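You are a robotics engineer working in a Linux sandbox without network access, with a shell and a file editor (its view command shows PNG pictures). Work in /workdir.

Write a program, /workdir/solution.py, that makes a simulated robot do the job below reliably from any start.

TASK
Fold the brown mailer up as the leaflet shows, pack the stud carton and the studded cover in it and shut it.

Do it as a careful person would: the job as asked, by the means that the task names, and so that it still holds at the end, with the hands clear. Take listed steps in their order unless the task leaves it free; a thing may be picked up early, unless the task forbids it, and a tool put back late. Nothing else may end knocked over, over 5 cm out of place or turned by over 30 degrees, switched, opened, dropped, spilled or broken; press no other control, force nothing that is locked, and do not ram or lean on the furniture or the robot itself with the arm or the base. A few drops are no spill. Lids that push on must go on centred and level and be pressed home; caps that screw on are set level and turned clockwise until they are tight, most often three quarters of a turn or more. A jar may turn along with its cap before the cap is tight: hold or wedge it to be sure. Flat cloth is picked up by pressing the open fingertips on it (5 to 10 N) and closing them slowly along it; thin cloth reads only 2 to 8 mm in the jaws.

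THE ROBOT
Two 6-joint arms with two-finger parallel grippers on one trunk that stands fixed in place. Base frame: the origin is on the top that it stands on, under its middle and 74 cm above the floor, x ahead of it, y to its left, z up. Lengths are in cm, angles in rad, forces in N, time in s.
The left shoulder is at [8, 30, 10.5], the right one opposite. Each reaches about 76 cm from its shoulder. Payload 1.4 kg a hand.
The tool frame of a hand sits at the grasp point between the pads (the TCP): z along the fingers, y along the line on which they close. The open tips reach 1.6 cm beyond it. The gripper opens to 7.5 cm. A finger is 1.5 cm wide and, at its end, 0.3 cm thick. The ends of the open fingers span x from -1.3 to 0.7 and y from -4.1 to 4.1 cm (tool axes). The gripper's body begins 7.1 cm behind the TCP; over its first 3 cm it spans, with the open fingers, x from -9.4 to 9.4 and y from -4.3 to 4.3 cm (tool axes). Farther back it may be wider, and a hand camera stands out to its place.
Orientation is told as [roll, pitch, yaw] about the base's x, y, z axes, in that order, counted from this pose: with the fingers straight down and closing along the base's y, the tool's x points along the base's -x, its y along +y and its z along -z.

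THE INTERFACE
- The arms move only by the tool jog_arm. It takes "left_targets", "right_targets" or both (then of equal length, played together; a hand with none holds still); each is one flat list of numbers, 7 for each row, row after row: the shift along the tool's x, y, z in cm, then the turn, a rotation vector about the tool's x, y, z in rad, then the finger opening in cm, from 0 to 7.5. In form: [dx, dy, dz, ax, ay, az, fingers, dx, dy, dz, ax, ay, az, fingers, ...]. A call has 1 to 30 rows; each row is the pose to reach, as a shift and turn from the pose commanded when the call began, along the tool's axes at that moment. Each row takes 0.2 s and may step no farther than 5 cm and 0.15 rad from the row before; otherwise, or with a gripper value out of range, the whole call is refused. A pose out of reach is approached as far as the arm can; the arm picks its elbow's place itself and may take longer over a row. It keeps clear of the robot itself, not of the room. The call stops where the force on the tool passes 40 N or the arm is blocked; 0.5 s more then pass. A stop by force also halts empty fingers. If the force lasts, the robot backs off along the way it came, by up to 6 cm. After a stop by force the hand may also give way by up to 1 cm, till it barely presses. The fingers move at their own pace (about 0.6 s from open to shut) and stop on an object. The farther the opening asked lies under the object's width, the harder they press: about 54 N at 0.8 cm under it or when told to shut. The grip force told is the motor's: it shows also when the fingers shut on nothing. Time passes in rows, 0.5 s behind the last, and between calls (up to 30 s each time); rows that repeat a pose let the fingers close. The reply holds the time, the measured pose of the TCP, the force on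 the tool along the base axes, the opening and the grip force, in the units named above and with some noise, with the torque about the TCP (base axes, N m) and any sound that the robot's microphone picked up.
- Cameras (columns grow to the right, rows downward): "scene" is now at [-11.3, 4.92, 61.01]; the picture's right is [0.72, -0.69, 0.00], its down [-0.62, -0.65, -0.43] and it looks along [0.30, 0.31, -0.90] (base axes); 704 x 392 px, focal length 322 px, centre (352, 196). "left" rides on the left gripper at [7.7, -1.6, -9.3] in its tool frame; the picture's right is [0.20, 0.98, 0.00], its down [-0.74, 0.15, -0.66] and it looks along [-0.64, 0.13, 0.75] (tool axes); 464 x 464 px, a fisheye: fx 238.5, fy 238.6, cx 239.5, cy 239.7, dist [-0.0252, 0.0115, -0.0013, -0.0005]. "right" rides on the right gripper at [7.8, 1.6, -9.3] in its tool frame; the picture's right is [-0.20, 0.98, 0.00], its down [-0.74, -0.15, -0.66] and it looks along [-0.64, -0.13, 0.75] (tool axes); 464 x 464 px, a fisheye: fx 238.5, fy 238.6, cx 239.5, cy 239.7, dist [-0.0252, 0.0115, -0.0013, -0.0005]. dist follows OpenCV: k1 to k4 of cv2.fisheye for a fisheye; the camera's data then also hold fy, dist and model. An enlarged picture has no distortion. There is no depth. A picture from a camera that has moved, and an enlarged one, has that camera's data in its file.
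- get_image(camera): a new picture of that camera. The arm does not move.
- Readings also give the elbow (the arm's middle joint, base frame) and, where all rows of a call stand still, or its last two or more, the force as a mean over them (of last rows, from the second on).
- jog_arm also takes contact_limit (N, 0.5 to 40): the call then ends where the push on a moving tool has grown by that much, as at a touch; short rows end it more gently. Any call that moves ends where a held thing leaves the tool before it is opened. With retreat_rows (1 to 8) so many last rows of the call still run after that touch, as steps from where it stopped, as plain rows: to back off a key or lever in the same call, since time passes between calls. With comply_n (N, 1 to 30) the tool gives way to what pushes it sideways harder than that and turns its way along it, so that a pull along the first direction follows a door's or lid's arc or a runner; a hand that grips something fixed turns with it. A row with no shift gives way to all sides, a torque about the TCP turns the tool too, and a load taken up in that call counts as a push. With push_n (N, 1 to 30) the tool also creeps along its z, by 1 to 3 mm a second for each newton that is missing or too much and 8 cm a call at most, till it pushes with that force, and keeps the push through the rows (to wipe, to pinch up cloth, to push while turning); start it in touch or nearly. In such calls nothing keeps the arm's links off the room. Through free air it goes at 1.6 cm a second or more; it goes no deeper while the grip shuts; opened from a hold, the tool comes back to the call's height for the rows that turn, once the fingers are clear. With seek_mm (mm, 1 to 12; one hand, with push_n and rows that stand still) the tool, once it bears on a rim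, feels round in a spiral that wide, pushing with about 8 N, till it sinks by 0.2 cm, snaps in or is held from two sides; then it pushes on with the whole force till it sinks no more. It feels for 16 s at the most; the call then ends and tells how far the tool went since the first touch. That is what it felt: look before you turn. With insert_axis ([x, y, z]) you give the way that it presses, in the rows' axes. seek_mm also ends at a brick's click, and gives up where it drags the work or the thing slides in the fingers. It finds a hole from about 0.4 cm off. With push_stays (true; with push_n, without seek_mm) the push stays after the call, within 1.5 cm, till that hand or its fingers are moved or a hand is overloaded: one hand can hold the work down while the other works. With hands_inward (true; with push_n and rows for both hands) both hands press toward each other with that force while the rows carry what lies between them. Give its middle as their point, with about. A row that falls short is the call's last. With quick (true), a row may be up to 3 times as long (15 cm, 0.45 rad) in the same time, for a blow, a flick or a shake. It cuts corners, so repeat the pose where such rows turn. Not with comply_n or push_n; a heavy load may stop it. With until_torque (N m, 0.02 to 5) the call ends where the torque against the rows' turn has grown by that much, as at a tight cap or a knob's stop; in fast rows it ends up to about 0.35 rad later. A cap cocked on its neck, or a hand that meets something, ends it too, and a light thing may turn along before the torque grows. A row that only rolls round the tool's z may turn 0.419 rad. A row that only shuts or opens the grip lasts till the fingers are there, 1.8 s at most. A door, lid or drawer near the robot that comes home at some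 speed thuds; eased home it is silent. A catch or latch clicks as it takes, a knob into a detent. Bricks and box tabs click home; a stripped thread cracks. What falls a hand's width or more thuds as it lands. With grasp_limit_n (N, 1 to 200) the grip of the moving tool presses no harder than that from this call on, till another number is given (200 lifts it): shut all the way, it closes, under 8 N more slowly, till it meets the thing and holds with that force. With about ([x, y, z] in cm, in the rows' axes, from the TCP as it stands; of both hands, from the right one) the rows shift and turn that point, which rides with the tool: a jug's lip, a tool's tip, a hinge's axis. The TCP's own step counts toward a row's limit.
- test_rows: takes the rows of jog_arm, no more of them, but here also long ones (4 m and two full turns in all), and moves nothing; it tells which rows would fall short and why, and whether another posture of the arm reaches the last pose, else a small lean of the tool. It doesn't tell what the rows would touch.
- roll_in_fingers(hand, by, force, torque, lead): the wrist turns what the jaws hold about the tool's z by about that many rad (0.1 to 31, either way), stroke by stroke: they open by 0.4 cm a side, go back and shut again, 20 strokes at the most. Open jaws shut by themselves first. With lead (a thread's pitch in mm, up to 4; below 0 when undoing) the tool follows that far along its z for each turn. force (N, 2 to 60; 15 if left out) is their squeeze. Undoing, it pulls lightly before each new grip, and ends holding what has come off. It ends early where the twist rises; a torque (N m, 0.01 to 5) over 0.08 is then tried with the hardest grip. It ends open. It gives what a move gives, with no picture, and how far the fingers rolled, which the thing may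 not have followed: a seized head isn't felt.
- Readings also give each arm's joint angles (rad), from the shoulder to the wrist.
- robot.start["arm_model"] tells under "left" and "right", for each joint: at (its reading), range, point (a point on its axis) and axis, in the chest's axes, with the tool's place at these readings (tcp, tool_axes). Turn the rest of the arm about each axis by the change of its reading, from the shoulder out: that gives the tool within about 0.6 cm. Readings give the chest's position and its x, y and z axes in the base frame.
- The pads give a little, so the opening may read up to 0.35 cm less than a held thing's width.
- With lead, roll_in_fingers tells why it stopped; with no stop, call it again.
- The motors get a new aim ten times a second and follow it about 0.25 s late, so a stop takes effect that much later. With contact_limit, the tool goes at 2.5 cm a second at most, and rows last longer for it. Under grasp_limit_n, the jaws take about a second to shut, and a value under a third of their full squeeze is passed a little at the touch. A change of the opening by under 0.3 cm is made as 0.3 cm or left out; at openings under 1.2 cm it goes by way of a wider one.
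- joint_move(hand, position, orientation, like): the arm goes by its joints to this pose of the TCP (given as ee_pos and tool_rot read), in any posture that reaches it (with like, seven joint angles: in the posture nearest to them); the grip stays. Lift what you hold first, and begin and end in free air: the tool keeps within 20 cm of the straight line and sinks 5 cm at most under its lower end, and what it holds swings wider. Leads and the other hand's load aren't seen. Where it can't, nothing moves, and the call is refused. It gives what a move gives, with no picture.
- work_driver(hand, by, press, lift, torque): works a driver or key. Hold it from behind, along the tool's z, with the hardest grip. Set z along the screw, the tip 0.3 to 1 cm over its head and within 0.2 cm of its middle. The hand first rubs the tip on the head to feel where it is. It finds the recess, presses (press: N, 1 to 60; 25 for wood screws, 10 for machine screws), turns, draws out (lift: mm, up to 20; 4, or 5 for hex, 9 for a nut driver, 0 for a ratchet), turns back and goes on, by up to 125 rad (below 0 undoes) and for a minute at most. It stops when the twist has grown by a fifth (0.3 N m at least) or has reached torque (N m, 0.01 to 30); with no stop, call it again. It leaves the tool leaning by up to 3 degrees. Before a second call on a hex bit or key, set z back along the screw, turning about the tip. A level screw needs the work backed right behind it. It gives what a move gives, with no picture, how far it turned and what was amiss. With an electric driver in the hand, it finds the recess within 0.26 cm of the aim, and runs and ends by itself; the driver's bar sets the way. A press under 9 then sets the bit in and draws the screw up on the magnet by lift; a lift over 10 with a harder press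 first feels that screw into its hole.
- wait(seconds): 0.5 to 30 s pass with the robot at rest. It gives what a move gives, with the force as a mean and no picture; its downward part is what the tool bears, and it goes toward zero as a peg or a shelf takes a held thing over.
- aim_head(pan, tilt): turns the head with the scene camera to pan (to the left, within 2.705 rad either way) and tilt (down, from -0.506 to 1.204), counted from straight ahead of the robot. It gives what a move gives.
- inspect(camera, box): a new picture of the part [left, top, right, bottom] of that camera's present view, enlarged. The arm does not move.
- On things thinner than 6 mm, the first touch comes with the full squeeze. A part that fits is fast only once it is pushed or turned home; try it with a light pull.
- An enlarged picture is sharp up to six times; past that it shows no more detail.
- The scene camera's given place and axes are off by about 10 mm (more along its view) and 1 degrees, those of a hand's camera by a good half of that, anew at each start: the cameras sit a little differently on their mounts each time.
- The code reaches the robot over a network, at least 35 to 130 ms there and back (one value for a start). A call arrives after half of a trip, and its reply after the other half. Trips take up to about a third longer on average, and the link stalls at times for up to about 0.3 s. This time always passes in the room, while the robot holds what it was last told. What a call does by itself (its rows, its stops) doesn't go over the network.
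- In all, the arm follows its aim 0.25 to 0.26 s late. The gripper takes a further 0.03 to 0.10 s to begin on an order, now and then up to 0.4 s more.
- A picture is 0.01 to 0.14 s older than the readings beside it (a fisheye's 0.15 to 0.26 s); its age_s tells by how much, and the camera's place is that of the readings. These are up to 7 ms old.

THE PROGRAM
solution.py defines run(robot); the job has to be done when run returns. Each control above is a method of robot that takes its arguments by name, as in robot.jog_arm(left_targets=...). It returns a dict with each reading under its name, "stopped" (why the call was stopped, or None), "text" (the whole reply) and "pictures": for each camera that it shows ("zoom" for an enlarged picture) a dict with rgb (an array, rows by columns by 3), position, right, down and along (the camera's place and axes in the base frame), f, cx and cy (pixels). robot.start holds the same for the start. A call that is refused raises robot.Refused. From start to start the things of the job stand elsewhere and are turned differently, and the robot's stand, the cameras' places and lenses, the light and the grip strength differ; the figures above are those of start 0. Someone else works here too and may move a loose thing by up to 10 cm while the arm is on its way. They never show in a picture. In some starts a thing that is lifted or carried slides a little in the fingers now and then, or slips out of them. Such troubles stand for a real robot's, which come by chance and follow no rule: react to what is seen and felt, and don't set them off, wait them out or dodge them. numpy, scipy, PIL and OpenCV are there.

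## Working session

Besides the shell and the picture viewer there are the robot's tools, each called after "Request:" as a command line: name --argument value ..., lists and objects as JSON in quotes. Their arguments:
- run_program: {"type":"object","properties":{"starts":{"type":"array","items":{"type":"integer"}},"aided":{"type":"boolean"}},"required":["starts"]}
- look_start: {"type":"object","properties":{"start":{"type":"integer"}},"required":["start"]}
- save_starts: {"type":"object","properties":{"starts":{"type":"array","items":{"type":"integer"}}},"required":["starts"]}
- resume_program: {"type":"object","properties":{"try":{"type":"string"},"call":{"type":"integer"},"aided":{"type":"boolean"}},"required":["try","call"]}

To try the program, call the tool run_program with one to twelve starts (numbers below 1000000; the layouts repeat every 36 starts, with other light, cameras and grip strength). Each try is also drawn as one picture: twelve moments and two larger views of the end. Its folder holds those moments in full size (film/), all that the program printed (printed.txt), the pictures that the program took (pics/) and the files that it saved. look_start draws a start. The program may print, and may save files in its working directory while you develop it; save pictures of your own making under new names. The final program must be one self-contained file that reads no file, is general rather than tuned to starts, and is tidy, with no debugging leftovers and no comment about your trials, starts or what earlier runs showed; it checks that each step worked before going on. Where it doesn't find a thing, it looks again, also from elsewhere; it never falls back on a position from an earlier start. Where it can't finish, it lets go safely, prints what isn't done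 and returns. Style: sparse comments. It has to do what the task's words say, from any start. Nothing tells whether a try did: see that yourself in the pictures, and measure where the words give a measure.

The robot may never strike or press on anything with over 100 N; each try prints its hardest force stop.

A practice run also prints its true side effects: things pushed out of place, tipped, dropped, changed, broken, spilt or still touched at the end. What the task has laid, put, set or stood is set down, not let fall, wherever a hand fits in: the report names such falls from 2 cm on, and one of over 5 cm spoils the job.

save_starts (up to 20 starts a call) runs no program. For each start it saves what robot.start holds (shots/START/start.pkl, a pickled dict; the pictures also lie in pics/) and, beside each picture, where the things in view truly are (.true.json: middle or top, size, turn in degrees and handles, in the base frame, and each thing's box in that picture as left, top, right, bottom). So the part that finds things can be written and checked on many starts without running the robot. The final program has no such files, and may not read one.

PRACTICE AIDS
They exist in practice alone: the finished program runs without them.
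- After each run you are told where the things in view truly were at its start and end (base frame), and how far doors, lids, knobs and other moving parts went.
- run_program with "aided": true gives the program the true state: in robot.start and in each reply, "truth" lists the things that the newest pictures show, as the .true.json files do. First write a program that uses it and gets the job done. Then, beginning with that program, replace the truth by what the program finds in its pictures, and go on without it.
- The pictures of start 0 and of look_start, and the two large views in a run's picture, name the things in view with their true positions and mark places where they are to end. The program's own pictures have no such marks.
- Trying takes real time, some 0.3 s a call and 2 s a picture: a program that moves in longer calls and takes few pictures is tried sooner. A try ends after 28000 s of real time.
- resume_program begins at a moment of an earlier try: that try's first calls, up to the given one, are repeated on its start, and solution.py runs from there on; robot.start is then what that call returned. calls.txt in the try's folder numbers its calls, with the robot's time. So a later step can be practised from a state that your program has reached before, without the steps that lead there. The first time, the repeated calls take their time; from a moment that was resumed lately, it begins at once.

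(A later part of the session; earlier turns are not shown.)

```bash
cd /workdir; cat src/20_vision.py src/25_fit.py src/30_things.py src/40_job.py
```

```text
class View:
    """A picture with its camera; the columns of R are right, down and along."""

    def __init__(self, data, camera, reply):
        self.camera, self.reply = camera, reply
        self.rgb = np.asarray(data["rgb"])
        self.told = np.array(data["position"]), turn(turn_of(np.c_[data["right"], data["down"], data["along"]]))
        self.p, self.R = self.told
        self.f = vec(data["f"], data.get("fy", data["f"]))
        self.centre = vec(data["cx"], data["cy"])
        self.dist = np.array(data["dist"]) if data.get("model") == "fisheye" else None
        colour = self.rgb.astype(np.float32) + 4
        self.light = colour.mean(2)
        warmth = np.log(colour[..., 0] / colour[..., 2])
        grey = (self.light > 70) & (self.light < 245) & (np.abs(warmth) < 0.25)
        self.warmth = warmth - (np.median(warmth[grey]) if grey.sum() > 500 else 0)
        self.card = np.clip(self.warmth / 0.4, 0, 1) * np.clip((self.light - 40) / 60, 0, 1)

    def project(self, points, nudge=np.zeros(6)):
        local = (points - self.p - nudge[:3]) @ turn(nudge[3:]) @ self.R
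        if self.dist is None:
            scale = 1 / np.maximum(local[..., 2], 1e-3)
        else:
            radius = norm(local[..., :2])
            angle = np.arctan2(radius, local[..., 2])
            scale = angle * np.polyval(np.r_[self.dist[::-1], 1], angle ** 2) / np.maximum(radius, 1e-9)
        return self.centre + self.f * local[..., :2] * scale[..., None]

    def sees(self, pixels, margin=1):
        return np.all((pixels > margin) & (pixels < np.array(self.rgb.shape[1::-1]) - margin), -1)

    def clear_of(self, balls):
        """The pixels that show neither these spheres nor what stands behind the robot."""
        columns, rows = np.meshgrid(*map(np.arange, self.rgb.shape[1::-1]))
        rays = np.dstack([(np.dstack([columns, rows]) - self.centre) / self.f, np.ones(rows.shape)]) @ self.R.T
        clear = np.float32(self.p[0] - rays[..., 0] * self.p[2] / rays[..., 2] > -6)
        for ball, pixel in zip(balls, self.project(balls[:, :3])):
            offset = ball[:3] - self.p
            size = self.f[0] * (ball[3] + 0.7) * norm(offset) / max(offset @ self.R[:, 2], 10) ** 2
            cv2.circle(clear, np.int32(np.clip(pixel, -9999, 9999)), int(size), 0, -1)
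        return clear


def sample(image, pixels):
    grid = np.clip(pixels - 0.5, -9, 9999).astype(np.float32)
    return cv2.remap(image, grid[..., 0], grid[..., 1], cv2.INTER_LINEAR)


# Half of the blank's outline: X from the floor's middle toward the lid, Y sideways.
OUTLINE = np.array([
    (-12.28, 1.05), (-12.28, 10.52), (-12.05, 10.52), (-11.8, 13.74), (-10.46, 16.24), (-6.88, 16.24),
    (-6.48, 15.85), (-6.24, 16.0), (-6.24, 16.94), (-5.9, 16.94), (-5.67, 23.5), (-4.5, 23.5), (-4.3, 23.8),
    (-2.3, 23.8), (-2.1, 23.5), (2.1, 23.5), (2.3, 23.8), (4.3, 23.8), (4.5, 23.5), (5.67, 23.5), (5.9, 16.94),
    (6.24, 16.94), (6.24, 16.0), (6.48, 15.85), (6.88, 16.24), (10.46, 16.24), (11.8, 13.74), (12.0, 10.7),
    (12.4, 10.6), (12.75, 10.67), (13.35, 11.8), (14.25, 12.7), (15.9, 13.85), (17.65, 14.85), (21.8, 14.85),
    (23.62, 9.7), (24.26, 9.7), (24.4, 9.22), (27.5, 9.22), (28.6, 8.93), (29.4, 8.12), (29.7, 7.0), (29.7, 0)])
BLANK = np.vstack([OUTLINE, OUTLINE[::-1] * [1, -1]])


def rim_points(polygon, spacing=0.6):
    """Points along the longer sides of a clockwise polygon, with their outward normals."""
    points, normals = [], []
    for a, b in zip(polygon, polygon[1:]):
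        count, along = int(norm(b - a) / spacing), unit(b - a)
        points += [a + (b - a) * (i + 0.5) / count for i in range(count)]
        normals += [(-along[1], along[0])] * count
    return np.array(points), np.array(normals)


def find_blank(views):
    """Rough place of the flat blank by matching its shape in a plan view, and the match's quality."""
    xs, ys = np.arange(-40, 90.0), np.arange(-95, 95.0)
    ground = np.dstack([*np.meshgrid(xs, ys), np.full((len(ys), len(xs)), THICK)])
    votes = np.zeros(ground.shape[:2], np.float32)
    for view in views:
        pixels = view.project(ground)
        votes += (sample(view.light, pixels) > 70) * np.sign(sample(view.card, pixels) - 0.5)
    votes = np.clip(votes, -0.5, 1)
    best = 0, 0, None
    for yaw in range(0, 360, 3):
        shape = np.zeros((71, 71), np.uint8)
        corners = placed(lifted(BLANK), (35, 35, yaw))[:, :2]
        cv2.fillPoly(shape, [np.int32(corners * 16)], 1, shift=4)
        pattern = 2 * np.float32(shape) - cv2.dilate(shape, np.ones((7, 7), np.uint8))
        _, score, _, (i, j) = cv2.minMaxLoc(cv2.matchTemplate(votes, pattern / int(shape.sum()), cv2.TM_CCORR))
        if score > best[0]:
            visible = (votes[j:j + 71, i:i + 71][shape > 0] != 0).mean()
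            best = score, score / max(visible, 0.6), vec(xs[i + 35], ys[j + 35], yaw)
    return best[1:]


def card_edges(view, points, normals, nudge, reach):
    """Where the card ends in the picture, searched across each given piece of its edge."""
    pixels = view.project(points, nudge)
    along = unit(view.project(points + 0.05 * np.cross(normals, UP), nudge) - pixels)
    across = along[:, ::-1] * [1, -1]
    across *= np.sign(((view.project(points + 0.05 * normals, nudge) - pixels) * across).sum(1))[:, None]
    steps = np.arange(-reach - 3, reach + 3.01, 0.5)
    lines = pixels[:, None] + steps[:, None] * across[:, None]
    drop = cv2.filter2D(sample(view.card, lines), -1, np.float32([[1, 1, 1, 1, 0, -1, -1, -1, -1]]) / 4)[:, 6:-6]
    steps = steps[6:-6]
    score = drop * (sample(view.light, lines)[:, 12:] > 65) * (1 - 0.3 * np.abs(steps) / reach)
    rows, i = np.arange(len(points)), score.argmax(1)
    good = (score[rows, i] > 0.45) & (i > 0) & (i < len(steps) - 1)
    i = np.clip(i, 1, len(steps) - 2)
    a, b, c = drop[rows, i - 1], drop[rows, i], drop[rows, i + 1]
    offset = steps[i] + 0.5 * np.clip(0.5 * (a - c) / np.minimum(a - 2 * b + c, -1e-6), -1, 1)
    return pixels + offset[:, None] * across, across, good


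def sight_blank(view, place, reaches=(30, 20, 10, 5, 3, 3)):
    """The camera's pose in the flat blank's frame, with a weight matrix; None if it shows too little."""
    points, normals = rim_points(BLANK)
    points, normals = placed(lifted(points, THICK), place), lifted(normals) @ rz(place[2]).T
    points[:, 2] -= 0.6 * THICK * (((view.p - points) * normals).sum(1) > 0)
    nudge = np.zeros(6)
    for reach in reaches:
        found, across, good = card_edges(view, points, normals, nudge, reach)
        if good.sum() < 60:
            return None

        def misses(x):
            return np.r_[((view.project(points[good], x) - found[good]) * across[good]).sum(1),
                         x * np.repeat([0.1, 1], 3) * reach]

        fit = least_squares(misses, nudge, loss="cauchy", f_scale=max(0.5, reach / 6))
        nudge = fit.x
    if np.median(np.abs(fit.fun)) > 0.5:
        return None
    back = rz(-place[2])
    spread = np.linalg.inv(fit.jac.T @ fit.jac) + np.diag(np.repeat([0.04, 0.0015], 3) ** 2)
    weight = np.linalg.inv(np.linalg.cholesky(spread)) @ np.kron(np.eye(2), back.T)
    return back @ (view.p + nudge[:3] - vec(*place[:2], 0)), back @ turn(nudge[3:]) @ view.R, weight




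def silhouette(view, place, folds):
    """The pixels that the box covers in a view."""
    image, frames = np.zeros(view.light.shape, np.uint8), panel_frames(place, folds)
    for name, (*_, outline) in PANELS.items():
        R, t = frames[name]
        pixels = view.project(np.vstack([lifted(outline), lifted(outline, THICK)]) @ R.T + t) - 0.5
        cv2.fillConvexPoly(image, cv2.convexHull(np.int32(16 * pixels)), 1, shift=4)
    return np.float32(image)


def card_area(view):
    seen = np.uint8(cv2.blur(view.warmth, (3, 3)) > 0.28)
    return cv2.drawContours(seen, cv2.findContours(seen, cv2.RETR_EXTERNAL, cv2.CHAIN_APPROX_SIMPLE)[0], -1, 1, -1)


def fit_box(view, clear, place, folds, loose):
    """Fits the box's place and its loose creases {name: spread in degrees} to the card in the clear pixels.

    Returns the share of the box's area that stays unexplained, the place and the folds.
    """
    scale, firmness = np.r_[1, 1, 3, [4] * len(loose)], np.r_[0.02, 0.02, 0.02, 4 / vec(*loose.values())]

    def state(x):
        x = x * scale
        return place + x[:3], {**folds, **{name: folds.get(name, 0) + turned for name, turned in zip(loose, x[3:])}}

    def misses(x, blur):
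        image = (silhouette(view, *state(x)) - seen) * clear
        return cv2.GaussianBlur(cv2.resize(image, None, fx=0.25, fy=0.25, interpolation=cv2.INTER_AREA), (0, 0), blur).ravel()

    seen, x = card_area(view), np.zeros(len(scale))
    for blur in np.repeat([8, 4, 2, 1], 4):
        miss = misses(x, blur)
        J = np.array([misses(x + step, blur) - misses(x - step, blur) for step in 0.1 * blur * np.eye(len(x))]) / (0.2 * blur)
        x -= np.clip(np.linalg.solve(J @ J.T + np.diag(firmness ** 2 + 0.5), J @ miss + firmness ** 2 * x), -3, 3)
    return np.abs(misses(x, 1)).mean() / silhouette(view, *state(x)).mean(), *state(x)


THINGS = {"carton": vec(8.5, 5.0, 2.0), "cover": vec(7.8, 5.4, 1.7)}


def footprint(name, place):
    """Points all over a thing's top."""
    return placed(THINGS[name] * [(x, y, 1) for x in np.linspace(-0.5, 0.5, 5) for y in (-0.5, 0, 0.5)], place)


def thing_pattern(name, yaw, cell):
    """Plan of a thing's marks (the carton's blue rim, the cover's studs) and of the area that counts."""
    ticks = cell * np.arange(-int(5.2 / cell), int(5.2 / cell) + 1)
    spots = np.dstack(np.meshgrid(ticks, ticks)) @ rz(yaw)[:2, :2]

    def patch(middle, half):
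        return np.float32(np.clip(0.5 + (half - np.abs(spots - middle)).min(2) / (cell + 0.15), 0, 1))

    if name == "carton":
        return 1 - patch(0, (3.78, 2.05)), patch(0, (4.25, 2.5)).round()
    shade = -0.4 * patch(0, (3.9, 2.7))
    for x, y in [(0, 1.25), (2.5, -1.25), (-2.5, -1.25)]:
        shade += patch((x, y), 0.92) + 0.5 * (patch((x, -y), 0.97) - patch((x, -y), 0.8))
    return stud_marks(shade, cell), patch(0, (4.15, 2.95)).round()


def stud_marks(shade, cell):
    """Small dark patches and the run of edges, which both outlast shadows."""
    dark = cv2.morphologyEx(shade, cv2.MORPH_TOPHAT, np.ones((int(1.4 / cell) * 2 + 1,) * 2))
    slope = np.dot(np.dstack(np.gradient(cv2.GaussianBlur(shade, (0, 0), 0.08 / cell), cell)), [1, 1j]) ** 2
    edges = slope / (np.abs(slope) + 0.1)
    return cv2.GaussianBlur(np.float32(np.dstack([np.clip(2 * dark, 0, 1), edges.real, edges.imag])), (0, 0), 0.15 / cell)


def find_thing(view, name, middle, reach):
    """The best match for a thing within `reach` (x, y) of `middle`: its quality and place."""
    blue = np.clip(-view.warmth, 0, 0.8) * np.clip(view.rgb[..., 2] / np.float32(50), 0, 1)
    place, turns = vec(*middle[:2], 0), np.arange(0, 180 if name == "carton" else 360, 8)
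    for cell in (0.3, 0.08):
        xs, ys = (np.arange(m - r - 5.2, m + r + 5.2, cell) for m, r in zip(place, reach))
        pixels = view.project(np.dstack([*np.meshgrid(xs, ys), np.full((len(ys), len(xs)), THINGS[name][2])]))
        plan = sample(blue, pixels) if name == "carton" else stud_marks(sample(-np.log(view.light), pixels), cell)
        grain = np.random.default_rng(0).normal(0, 0.06, plan.shape)  # keeps faint texture from matching
        grain[~view.sees(pixels)] *= 10
        plan, score = np.float32(plan + grain), 0
        for yaw in place[2] + turns:
            pattern, area = thing_pattern(name, yaw, cell)
            _, best, _, (i, j) = cv2.minMaxLoc(cv2.matchTemplate(plan, pattern, cv2.TM_CCOEFF_NORMED, mask=area))
            if best > score:
                score, place = best, vec(xs[i + len(area) // 2], ys[j + len(area) // 2], yaw)
        reach, turns = (0.6, 0.6), np.arange(-7, 8)
    return score, place
WORK_PLACE = vec(25.5, -2.5, 0)
FRONT_PLACE = vec(25, -2, -8)
SIDE_PLACE = vec(27, -7, -8)
LID_PLACE = vec(28, -6, 6)
WORK_WIDTH = 25  # the box is folded to the right of this y
BERTHS = {"carton": -3.9, "cover": 3.9}  # y in the box
SEARCH = [(0, 0, yaw) for yaw in (0, 40, -40, 80, -80)] + [(x, y, 0) for x in (-8, 8) for y in (-8, 8)]
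LEANS = (-30, -15, 0, 15, 27, 38)
PACKING_LEAN = 36  # keeps the hand off the upright lid


def upright(heading, lean=0.0, toward=0.0):
    """Fingers down with the camera looking along `heading`, the wrist leaning `lean` degrees `toward` a bearing."""
    return turn(np.radians(lean) * vec(-sin(toward), cos(toward), 0)) @ rz(heading) @ DOWN


def over(place, lean, z, opening=OPEN, step=1.5):
    """The pose that grips a thing lying at this place across its width, raised by z."""
    return vec(*place[:2], z), upright(place[2], lean, place[2] + 180), opening, step


def hand_hull(p, R):
    corners = [(x, y * side, z) for x, y, z in [(0, 4.1, 0), (-4.8, 4.3, -4.2), (-9.5, 4.3, -6.8), (9.3, 3.6, -9.9)]
               for side in (1, -1)]
    return p + np.array(corners) @ R.T


def apart(a, b):
    """How far two places of the box differ, in cm at its ends."""
    return max(norm((a - b)[:2]), abs(wrap(a[2] - b[2])) / 4)


FRONT_GRIP = vec(-6.15, 6.5, 3.4), upright(-90, 25, 90)
SIDE_GRIP = vec(-2.1, 10.5, 4.1), upright(0, 47, 180)


class Job(Rig):
    def __init__(self, robot):
        super().__init__(robot)
        self.places = []     # where the flat blank has lain
        self.sightings = []  # (view, index into places, camera pose on the blank)
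        self.box = None
        self.folds = {}      # crease angles by panel
        self.grips = {}      # where each hand holds the box
        self.locked = set()  # the hands on whose side the wall is locked
        self.things = {}     # places of what is to be packed
        self.thwarted = []   # grips on things that the arm could not carry through
        self.doubted = None  # the place at which a hand camera last missed a thing
        self.unfinished = "laying the flat mailer ready"
        self.table = None    # x of its far edge, y of its left edge

    def obstacles(self):
        balls = [np.zeros((1, 4))] + [lifted(placed([(-2, 0, 0), (2, 0, 0)], at), 3.3) for at in self.things.values()]
        if self.box is not None:
            frames = panel_frames(self.box, self.folds)
            balls += [lifted(points @ frames[name][0].T + frames[name][1], 0.2) for name, points in PANEL_POINTS.items()]
        return np.vstack(balls)

    def rest_pose(self, arm):
        return vec(26, 46 * arm.side, 13), upright(20 * arm.side), OPEN

    def note_blank(self, view):
        sighting = sight_blank(view, self.places[-1])
        if sighting:
            self.sightings.append((view, len(self.places) - 1, sighting))
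        return sighting is not None

    def calibrate(self):
        """Fits the arms, the cameras and the blank's places to all sightings of the flat blank."""
        prior = np.r_[Arm.PRIOR, Arm.PRIOR, self.HEAD_PRIOR]

        def misses(x):
            self.left.fit, self.right.fit, self.head_fit = np.split(x[:42] * prior, [18, 36])
            self.places = list(x[42:].reshape(-1, 3).copy())
            out = [x[:42]]
            for view, index, (p, R, weight) in self.sightings:
                place = self.places[index]
                at, At = self.camera_pose(view)
                back = rz(-place[2])
                out.append(weight @ np.r_[back @ (at - vec(*place[:2], 0)) - p, turn_of(back @ At @ R.T)])
            return np.concatenate(out)

        guess = np.r_[np.r_[self.left.fit, self.right.fit, self.head_fit] / prior, np.ravel(self.places)]
        self.res = misses(least_squares(misses, guess, loss="soft_l1", f_scale=2, ftol=1e-3, max_nfev=12).x)
        self.box = self.places[-1]

    def locate_blank(self):
        """Finds the flat blank with the head camera, near its last place first."""
        spots = [vec(20, 25, 0), vec(20, -25, 0), vec(30, 0, 0), vec(15, 55, 0), vec(15, -55, 0)]
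        if self.box is not None:
            spots.insert(0, placed((6, 0, 0), self.box))
        views = []
        for spot in spots:
            views.append(self.aim(spot))
            score, place = find_blank(views)
            self.log("blank", score, place)
            if score > 0.8:
                self.places.append(place)
                if sum(self.note_blank(view) for view in views):
                    return self.calibrate()
                self.places.pop()
        raise Failed("the flat mailer was not found")

    def rest(self, *arms):
        self.swing({arm: self.rest_pose(arm) for arm in arms or self.arms})

    def survey(self, arm, count):
        """Looks at the flat blank with a hand camera from varied postures."""
        random, middle = np.random.default_rng(len(self.sightings)), placed((4, 0, 0), self.box)
        for _ in range(3000):
            p = middle + random.uniform([-12, -30, 7], [16, 30, 14])
            R = upright(bearing(middle - p) + random.uniform(-50, 50), random.uniform(0, 55), random.uniform(0, 360))
            eye, sight = p + R @ [7.5, 0, -11], R @ [-0.64, 0, 0.77]
            if unit(middle - eye) @ sight < cos(30) or not 15 < norm(p - arm.base) < 42:
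                continue
            q, miss = arm.solve(p, R)
            if miss > 0.05 or not 0.5 < np.abs(q - arm.q).max() < 1.8:
                continue
            swept = np.vstack([hand_hull(*arm.pose(x)) for x in np.linspace(arm.q, q, 8)])
            if swept[:, 2].min() < 4.5 or swept[:, 0].min() < 9 or norm((swept - arm.base)[:, :2]).min() < 10:
                continue
            self.swing({arm: (p, R, OPEN)})
            self.call("wait", seconds=0.5)
            self.note_blank(self.picture(arm.name))
            count -= 1
            if not count:
                break
        self.rest(arm)

    def look(self, *guesses):
        """Follows the box with the head camera. Each guess holds creases as they may be now, the likeliest first."""
        def fit(guess, offset):
            folds = {**self.folds, **guess}
            loose = {name: 6 for name in ("front", "back", "lid", "flap") if name in folds} | dict.fromkeys(guess, 40)
            misfit, *state = fit_box(view, clear, self.box + offset, folds, loose)
            return misfit * (1.5 if any(offset) else 1) + 0.003 * guesses.index(guess), *state

        middle = placed((4, 0, 2), self.box)
        if norm(middle - self.gaze) > 12:
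            self.aim(middle)
        view = self.close_up(middle, 34)
        clear = view.clear_of(np.vstack([self.left.balls(), self.right.balls(), FOOT_BALLS]))
        self.seen = view, clear
        fits, guesses = [], guesses or [{}]
        for offset in SEARCH:
            fits += [fit(guess, offset) for guess in guesses]
            misfit, place, folds = min(fits, key=lambda result: result[0])
            if misfit < 0.1:
                break
        if misfit > 0.6:
            raise Failed("the mailer is out of sight")
        self.box, self.folds = vec(*place[:2], wrap(place[2])), folds
        for arm in self.grips:
            self.note_grip(arm)
        return misfit

    def note_grip(self, arm, press=0.0):
        (p, R), mirror = arm.pose(), np.diag([1.0, arm.side, 1.0])
        back = mirror @ rz(-self.box[2])
        self.grips[arm] = back @ (p - vec(*self.box[:2], press)), back @ R @ mirror

    def unmoved(self):
        """Looks whether the box still lies where it was."""
        before = self.box, self.folds
        self.look()
        if apart(self.box, before[0]) > 1.1:
            return False
        self.box, self.folds = before
        return True

    def measure(self, count):
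        """Calibrates both arms on the flat blank."""
        self.locate_blank()
        kept = len(self.sightings)
        for arm in self.arms:
            self.survey(arm, count)
        if not self.unmoved():
            del self.sightings[kept:]
            raise Lost("the mailer was moved")
        self.calibrate()

    def clearance(self, points):
        """How far each point lies beside all that is on the table."""
        balls = self.obstacles()
        return (cdist(np.array(points)[:, :2], balls[:, :2]) - balls[:, 3]).min(1)

    def feel_edge(self, axis, near, far, lanes):
        """Finds where the table ends along x or y, by light taps in the freest of the lanes."""
        def spot(value, lane):
            return vec(value, lane, 0) if axis == 0 else vec(lane, value, 0)

        lane = max(lanes, key=lambda lane: self.clearance([spot(v, lane) for v in np.linspace(near + 2, far, 9)]).min())
        arm = self.left if spot(near, lane)[1] > 0 else self.right

        def at(value, z, step=1.5):
            heading = bearing(spot(value, lane) - arm.base)
            return spot(value, lane) + z * UP, upright(heading, 25 * (axis == 0), heading + 180), 0, step

        self.swing({arm: at((near + far) / 2, 5)})
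        while far - near > 1:
            value = (near + far) / 2
            if self.clearance([spot(value, lane)])[0] < 1:
                near = value
                continue
            self.go({arm: [at(value, 4), at(value, 1.3), at(value, -1.2, TOUCH)]})
            self.rep(arm)
            near, far = (near, value) if self.where(arm)[0][2] < -0.7 else (value, far)
            self.go({arm: [at(value, 4)]})
        self.rest(arm)
        return near - 0.5

    def feel_table(self, reach):
        """Finds the far edge, and the left one unless a thing that lies at y = reach shows it to be far off."""
        near = max(30, reach + 2.5)
        self.table = vec(self.feel_edge(0, 32, 54, range(-32, 33, 4)),
                         near if near > 42 else self.feel_edge(1, near, 44, range(22, 31, 2)))

    def drag(self, touches, goal):
        """Slides the blank to a place, pressing lightly on it at {arm: point of the blank}."""
        def at(arm, place, by, step=1.5):
            p = placed(touches[arm], place)
            return p + by, upright(0.7 * bearing(p - arm.base)), 0, step

        self.swing({arm: at(arm, self.box, 5 * UP) for arm in touches})
        self.go({arm: [at(arm, self.box, 1.3 * UP), at(arm, self.box, -0.7 * UP, TOUCH)] for arm in touches})
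        lead = {arm: (self.where(arm)[0][2] - 0.85) * UP for arm in touches}
        count = int(norm((goal - self.box) * [1, 1, 0.26]) / 4) + 2
        for place in [*np.linspace(self.box, goal, count)[1:], goal]:
            self.go({arm: [at(arm, place, lead[arm])] for arm in touches})
            for arm in touches:  # friction makes the soft arms trail
                short = placed(touches[arm], place) - self.where(arm)[0]
                lead[arm] = np.clip(lead[arm] + 0.8 * short * [1, 1, 0], -4, 4)
            self.log('   ', place, self.tbox(), *lead.values(), *(self.last[a.name + '_ft_force'][2] for a in touches))
        self.go({arm: [at(arm, goal, 0.3 * lead[arm]), at(arm, goal, 5 * UP)] for arm in touches})
        self.box = 0.25 * self.box + 0.75 * goal
        self.rest(*touches)
        self.look()

    def square_blank(self, goal):
        """Brings the blank to a place between the arms, lid away. Strokes overshoot by what the fingers bend."""
        spots = [vec(x, y, 0) * side for x, y in [(9.3, 12.3), (0, 14.5), (-9.3, 12.3)] for side in (1, -1)]
        for _ in range(16):
            _, y, yaw = self.box
            swing = wrap(goal[2] - yaw - 100) + 100
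            shift = (goal - self.box)[:2]
            if norm(shift) < 1.3 and abs(swing) < 5:
                return
            if norm(shift) > 5:
                shift[1] *= shift[0] < 4 or abs(swing) < 45  # first out from the leaflet's foot
                self.drag({self.left if y > 0 else self.right: (4, 0, 0)}, self.box + [*(shift + unit(shift)), 0])
                continue
            swing = np.clip(1.1 * swing + np.clip(swing, -3, 3), -100, 100)
            spot = min(spots, key=lambda p: abs(wrap(bearing(p) + yaw + 0.2 * swing - 90)))
            begin = wrap(bearing(spot) + yaw - 90)
            self.drag({arm: arm.side * spot for arm in self.arms},
                      self.box + [*(shift + 0.5 * unit(shift)), np.clip(swing, -72 - begin, 72 - begin)])
        raise Failed("the mailer could not be laid square")
```

```bash
cd /workdir; cat src/45_pack.py src/48_hold.py
```

```text
    def spot_thing(self, name, view):
        score, place = find_thing(view, name, *(((22, 20), (28, 60)) if view.camera == "scene" else (view.p, (18, 18))))
        if score > 0.45 and view.camera == "scene":
            score, place = find_thing(self.close_up(vec(*place[:2], 1), 11), name, place, (3, 3))
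        self.log(name, view.camera, round(score, 2), place, self.miss(name, place))
        expected = name in self.things and norm((place - self.things[name])[:2]) < 2.5
        if score < (0.56 if expected else 0.66):
            return False
        self.things[name] = place
        return True

    def locate_thing(self, name):
        """Finds a thing, where it was last first. The left arm, which may hide it, moves between the looks."""
        searches = [[vec(18, 35, 0), vec(20, -15, 0), vec(4, 55, 0)]]
        if name in self.things:
            searches.insert(0, [self.things[name] * [1, 1, 0]])
        for spots in searches:
            for x, y, heading in [(26, 46, 20), (32, 22, -10), (14, 60, 60), (20, 42, 40), (12, 47, 70)]:
                self.swing({self.left: (vec(x, y, 13), upright(heading), OPEN)})
                if (any(self.spot_thing(name, self.aim(spot)) for spot in spots)
                        or self.spot_thing(name, self.picture("left"))):
                    return self.rest()
        raise Failed(f"the {name} was not found")

    def margin(self, arm, pose):
        """How well a pose keeps from the arm's limits, the robot's body and the leaflet."""
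        q, miss = arm.solve(*pose[:2])
        balls = arm.balls(q - arm.fit[:6], pose[2]) - [*arm.fit[6:9], 0]  # the robot guards itself by its readings
        return min(4 - 20 * miss, 1 + 10 * np.abs(q - arm.limits).min(), body_gap(balls),
                   (balls[:, 0] + 7 + 0.3 * balls[:, 2] - balls[:, 3]).min())

    def ease(self, arm, name, place, lean):
        """The least margin of a grip on a thing at this place, its yaw being the hand's heading."""
        hand = arm.balls(arm.solve(*over(place, lean, 0)[:2])[0], OPEN)[:36]
        gaps = [(cdist(hand[:, :3], footprint(other, at)) - hand[:, 3:]).min() + 1
                for other, at in self.things.items() if other != name]
        return min(gaps + [self.margin(arm, over(place, lean, z)) for z in (0, 6)])

    def grips_on(self, name, arms, leans):
        """The ways to grip a thing, the best first: margin, arm, turn against the thing's yaw, and lean."""
        ways = [(min(3, self.ease(arm, name, self.things[name] + flip * UP, lean))
                 - 2 * self.thwarted.count((name, arm, lean)), arm, flip, lean)
                for arm in arms for flip in (0, 180) for lean in leans]
        return sorted(ways, key=lambda way: 0.01 * abs(way[3]) - min(way[0], 3 if way[1] is self.left else 0.8))

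    def pick(self, arm, name, flip, lean):
        """Takes a thing after a last look from the hand, and returns where it lay."""
        place = self.things[name] + flip * UP
        self.swing({arm: over(place, lean, 6)})
        self.call("wait", seconds=0.5)
        view = self.picture(arm.name)
        score, seen = find_thing(view, name, place, (4, 4))
        self.log("hand", name, score, seen, self.miss(name, seen)); self.save(view)
        along, across, twist = (seen - place) @ rz(place[2])
        if score > 0.55 and abs(along) < 1.8 and abs(across) < 1.5 and abs(wrap(twist, 180)) < 10:
            place = place + rz(place[2]) @ vec(0.3 * along, 0.8 * across, 0.5 * wrap(twist, 180))
        elif self.doubted is None or norm(place[:2] - self.doubted) > 0.7:
            self.doubted = place[:2]
            raise Lost(f"the {name} was moved")
        self.trace(arm, [over(place, lean, 4), over(place, lean, 2.8), over(place, lean, 0.1, step=0.6)], 1)
        self.go({arm: [self.shifted(arm, 0, 0)]}, hold=4, grasp_limit_n=25)
        self.rep(arm)
        if not self.holds(arm, name):
            raise Lost(f"the {name} is not in the jaws")
        return place

    def holds(self, arm, name):
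        return arm.opening == 0 and abs(self.gap(arm) - THINGS[name][1]) < 0.7

    def haul(self, arm, name, lean, begin, end):
        """Carries a thing low over the table, on an arc round the arm's base."""
        def polar(place):
            out = place[:2] - arm.base[:2]
            return norm(out), bearing(out), wrap(place[2] - bearing(out))

        def arc(bulge):
            stations = np.linspace(polar(begin), polar(end), 8) + np.outer(sin(np.linspace(0, 180, 8)), (bulge, 0, 0))
            return [arm.base + [r * cos(angle), r * sin(angle), angle + roll] for r, angle, roll in stations]

        def safety(place):
            return min(2, self.margin(arm, over(place, lean, 2)), *(1 + 0.3 * (self.table - place[:2])))

        places = max(map(arc, (0, -3, 3, -6, 6, -9, 9)), key=lambda way: min(map(safety, way[1:-1])))
        others = [at[:2] for other, at in self.things.items() if other != name]
        z = 3.3 if cdist(np.array(places)[:, :2], others).min() < 10 else 1.7
        self.go({arm: [over(place, lean, z, 0, 2.5) for place in places]}, loaded=True)

    def set_down(self, arm, name, place, lean, floor):
        self.trace(arm, [over(place, lean, floor + 1.2, 0), over(place, lean, floor - 0.2, 0, TOUCH)], 1, loaded=True)
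        self.rep(arm)
        if not self.holds(arm, name):
            raise Lost(f"the {name} slipped out")
        self.things[name], self.thwarted = place, []

    def readiness(self, name, place, lean=PACKING_LEAN):
        """How well the left hand can take a thing from this place."""
        return max(self.ease(self.left, name, place + flip * UP, lean) for flip in (0, 180))

    def free_place(self, arm, name, lean, least_y):
        """Where this grip can leave a thing for the left hand to take: beyond least_y, or between the arms."""
        handy, then = (vec(30, least_y + 12), PACKING_LEAN) if arm is self.left else (vec(22, 3), 0)
        spots = np.mgrid[9:min(34, self.table[0] - 3):1.5, handy[1] - 9:self.table[1] - 2:1.5].reshape(2, -1).T
        present = self.things.pop(name)
        best = 0, None
        for spot in sorted(spots, key=lambda spot: norm(spot - handy))[:200]:
            for place in (vec(*spot, yaw) for yaw in range(-180, 180, 15)):
                points = footprint(name, place)
                if points[:, 1].min() > handy[1] - 11.5 and self.clearance(points).min() > 2:
                    if (ease := self.ease(arm, name, place, lean) + 0.7) > max(1.5, best[0]):
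                        best = max(best, (min(ease, max(0.1, self.readiness(name, place, then))), place), key=lambda b: b[0])
            if best[0] > 2:
                break
        self.things[name] = present
        return best[1]

    def scoot(self, name):
        """Slides a thing out of a spot too tight for a grip, with the shut fingers on its top."""
        def free(goal):
            points = np.vstack([footprint(name, goal), footprint(name, (goal + place) / 2)])
            return min(self.clearance(points).min(), foot_gaps(points).min(), norm(points).min() - 6, goal[0],
                       *(self.table - 2 - goal[:2])) > 0.2

        def touch(spot, z, step=1.5):
            return vec(*spot[:2], z), axes, 0, step

        place = self.things.pop(name)
        goals = list(filter(free, (place + rz(angle) @ (6, 0, 0) for angle in range(0, 360, 20))))
        self.things[name] = place
        if not goals:
            raise Failed(f"there is no way to move the {name}")
        goal = max(goals, key=lambda goal: max(self.ease(arm, name, goal + flip * UP, lean)
                                               for arm in self.arms for flip in (0, 180) for lean in LEANS[::2]))
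        arm, axes = max(((arm, upright(heading, 20, toward)) for arm in self.arms
                         for heading in range(0, 360, 30) for toward in range(0, 360, 60)),
                        key=lambda way: min(self.margin(way[0], (spot * [1, 1, 0], way[1], 0)) for spot in (place, goal)))
        self.log("scoot", name, arm.name, place, goal)
        self.swing({arm: touch(place, 6)})
        self.go({arm: [touch(place, 2.8), touch(place, 0.5, TOUCH)]})
        z = max(self.where(arm)[0][2] - 0.7, 0.5)
        self.trace(arm, [touch(spot, z, 0.6) for spot in np.linspace(place, goal, 4)[1:]], vec(1.5, 1.5, 0))
        self.go({arm: [touch(goal, 6)]})
        self.things[name] = goal
        self.rest(arm)

    def shift(self, name, least_y):
        """Moves a thing toward the left side, as far as one hand can."""
        for margin, arm, flip, lean in self.grips_on(name, self.arms, LEANS)[:8]:
            goal = self.free_place(arm, name, lean, least_y) if margin > 0.3 else None
            if goal is not None:
                self.log("park", name, arm.name, margin, flip, lean, goal)
                return self.transfer(arm, name, flip, lean, goal)
        self.scoot(name)

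    def park(self, name):
        """Gets a thing out of the area where the box is folded."""
        for _ in range(8):
            if footprint(name, self.things[name])[:, 1].min() > WORK_WIDTH:
                return
            self.shift(name, WORK_WIDTH)
            self.locate_thing(name)
        raise Failed(f"the {name} could not be moved aside")

    def transfer(self, arm, name, flip, lean, goal, gate=None):
        """Moves a thing to the goal, from the gate on over the box's wall. Ends at rest, whatever came of it."""
        def over_box():
            return gate is not None and norm((arm.pose()[0] - self.box)[:2]) < 17

        try:
            self.haul(arm, name, lean, self.pick(arm, name, flip, lean), goal if gate is None else gate)
            if gate is not None:
                self.go({arm: [over(gate, lean, 8, 0, 2.5), over(goal, lean, 8, 0, 2.5)]}, loaded=True)
            self.set_down(arm, name, goal, lean, 0 if gate is None else THICK)
        except Failed as failure:
            self.log("LOST", failure)
            if not isinstance(failure, Lost):
                self.thwarted.append((name, arm, lean))
            if self.holds(arm, name):
                if over_box():
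                    self.go({arm: [self.raised(arm, 8), over(gate, lean, 8, 0)]})
                self.go({arm: [self.raised(arm, 1.2), (*self.raised(arm, 0), TOUCH)]})
        self.go({arm: [self.shifted(arm, 0, max(self.gap(arm), THINGS[name][1] + 1.2))]}, hold=2)
        with suppress(Failed):
            self.go({arm: [self.raised(arm, 9 if over_box() else 6)]}, grasp_limit_n=200)
            if over_box():
                self.go({arm: [over(gate, lean, 9, arm.opening, 2.5)]})
        self.rest(arm)

    def packed(self, name):
        corners = (footprint(name, self.things[name]) - self.box) @ rz(self.box[2])
        return np.all(np.abs(corners[:, :2]) < (5.7, 9.2))

    def pack(self, name):
        for _ in range(8):
            self.lay(self.right, vec(28, -4, 0), 4)
            self.locate_thing(name)
            if self.packed(name):
                return
            margin, _, flip, _ = self.grips_on(name, [self.left], [PACKING_LEAN])[0]
            if margin < 1 and norm((self.things[name] - self.box)[:2]) > 12:
                self.shift(name, 14)
                continue
            goal, gate = (placed((0.3, side, 0), self.box) + self.box[2] * UP for side in (BERTHS[name], 18.5))
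            self.transfer(self.left, name, flip, PACKING_LEAN, goal, gate)
        raise Failed(f"the {name} could not be packed")

    def on(self, arm, point, axes, opening=0.0, step=1.5, finger=0):
        """A pose told for the left hand in the box's frame, mirrored for the right hand.

        With `finger` (1 or -1) the point is the tip of the finger on that side of the tool's y.
        """
        mirror, spin = np.diag([1.0, arm.side, 1.0]), rz(self.box[2])
        middle = vec(*point) - finger * opening / 2 * axes[:, 1]
        return placed(mirror @ middle, self.box), spin @ mirror @ axes @ mirror, opening, step

    def holding(self, arm, opening=0.0, by=(0, 0, 0), roll=0.0, pitch=0.0, step=1.0):
        """The pose of a hand that holds the box, shifted `by`.

        `roll` lifts the box's other end; `pitch` turns the front wall inward about its crease.
        """
        (point, axes), tilt, pivot = self.grips[arm], rx(-roll) @ ry(pitch), vec(-6.15, 10.8, 0)
        return self.on(arm, pivot + tilt @ (point - pivot) + by, tilt @ axes, opening, step)

    def check_grip(self, *arms):
        if not all(0.1 < self.gap(arm) < 1.5 for arm in arms):
            raise Lost("the card is not in the jaws")

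    def approach(self, goals):
        """Swings up to the box and makes sure that it is still there."""
        self.swing(goals)
        self.check_grip(*self.grips)
        if not self.grips and not self.unmoved():
            raise Lost("the box was moved")

    def leave(self, arm, by):
        self.go({arm: [self.shifted(arm, rz(self.box[2]) @ (vec(*by) * [1, arm.side, 1]))]}, step=2.5)
        self.rest(arm)

    def wall_grip(self, arm):
        """The poses by which an arm takes its rolled side wall, or else the front wall."""
        point, axes = SIDE_GRIP if arm in self.locked else FRONT_GRIP
        above = point + (-0.8, -6 * axes[1, 2], 6)
        return self.on(arm, above, axes, 5), self.on(arm, point, axes, 5), self.on(arm, point, axes, 0, 0.4)

    def take(self, arm):
        above, *way = self.wall_grip(arm)
        self.approach({arm: above})
        self.go({arm: way}, hold=2)
        self.tip(arm, 0, "held")
        self.check_grip(arm)
        self.note_grip(arm, press=0.3)
        self.folds["front"] = 90

    def let_go(self, arm):
        self.go({arm: [self.holding(arm, 4), self.holding(arm, 4, (-1, 1, 6.5), step=2)]})
        del self.grips[arm]
        self.rest(arm)

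    def carry(self, arm, goal):
        for _ in range(3):
            way = []
            for self.box in np.linspace(self.box, goal, 4)[1:]:
                way.append(self.holding(arm))
            self.go({arm: way})
            self.check_grip(arm)
            self.look()
            if apart(self.box, goal) < 1.5:
                return
        raise Lost("the box does not follow the hand")

    def bring(self, arm, goal):
        """Carries the box to a place, where this arm alone keeps hold of it."""
        def reach(a):
            return min(self.margin(a, pose) for pose in self.wall_grip(a))

        other = self.other(arm)
        if other in self.grips:
            self.let_go(other)
            self.look()
        if arm not in self.grips:
            if reach(arm) < min(0, reach(other)):
                self.lay(other, vec(27, 0, 0), 0)
            self.take(arm)
        self.carry(arm, goal)

    def lay(self, arm, goal, within):
        """Leaves the box near a place, with both hands off it."""
        if apart(self.box, goal) > within:
            self.bring(arm, goal)
        for holder in list(self.grips):
            self.let_go(holder)
        self.look()
```

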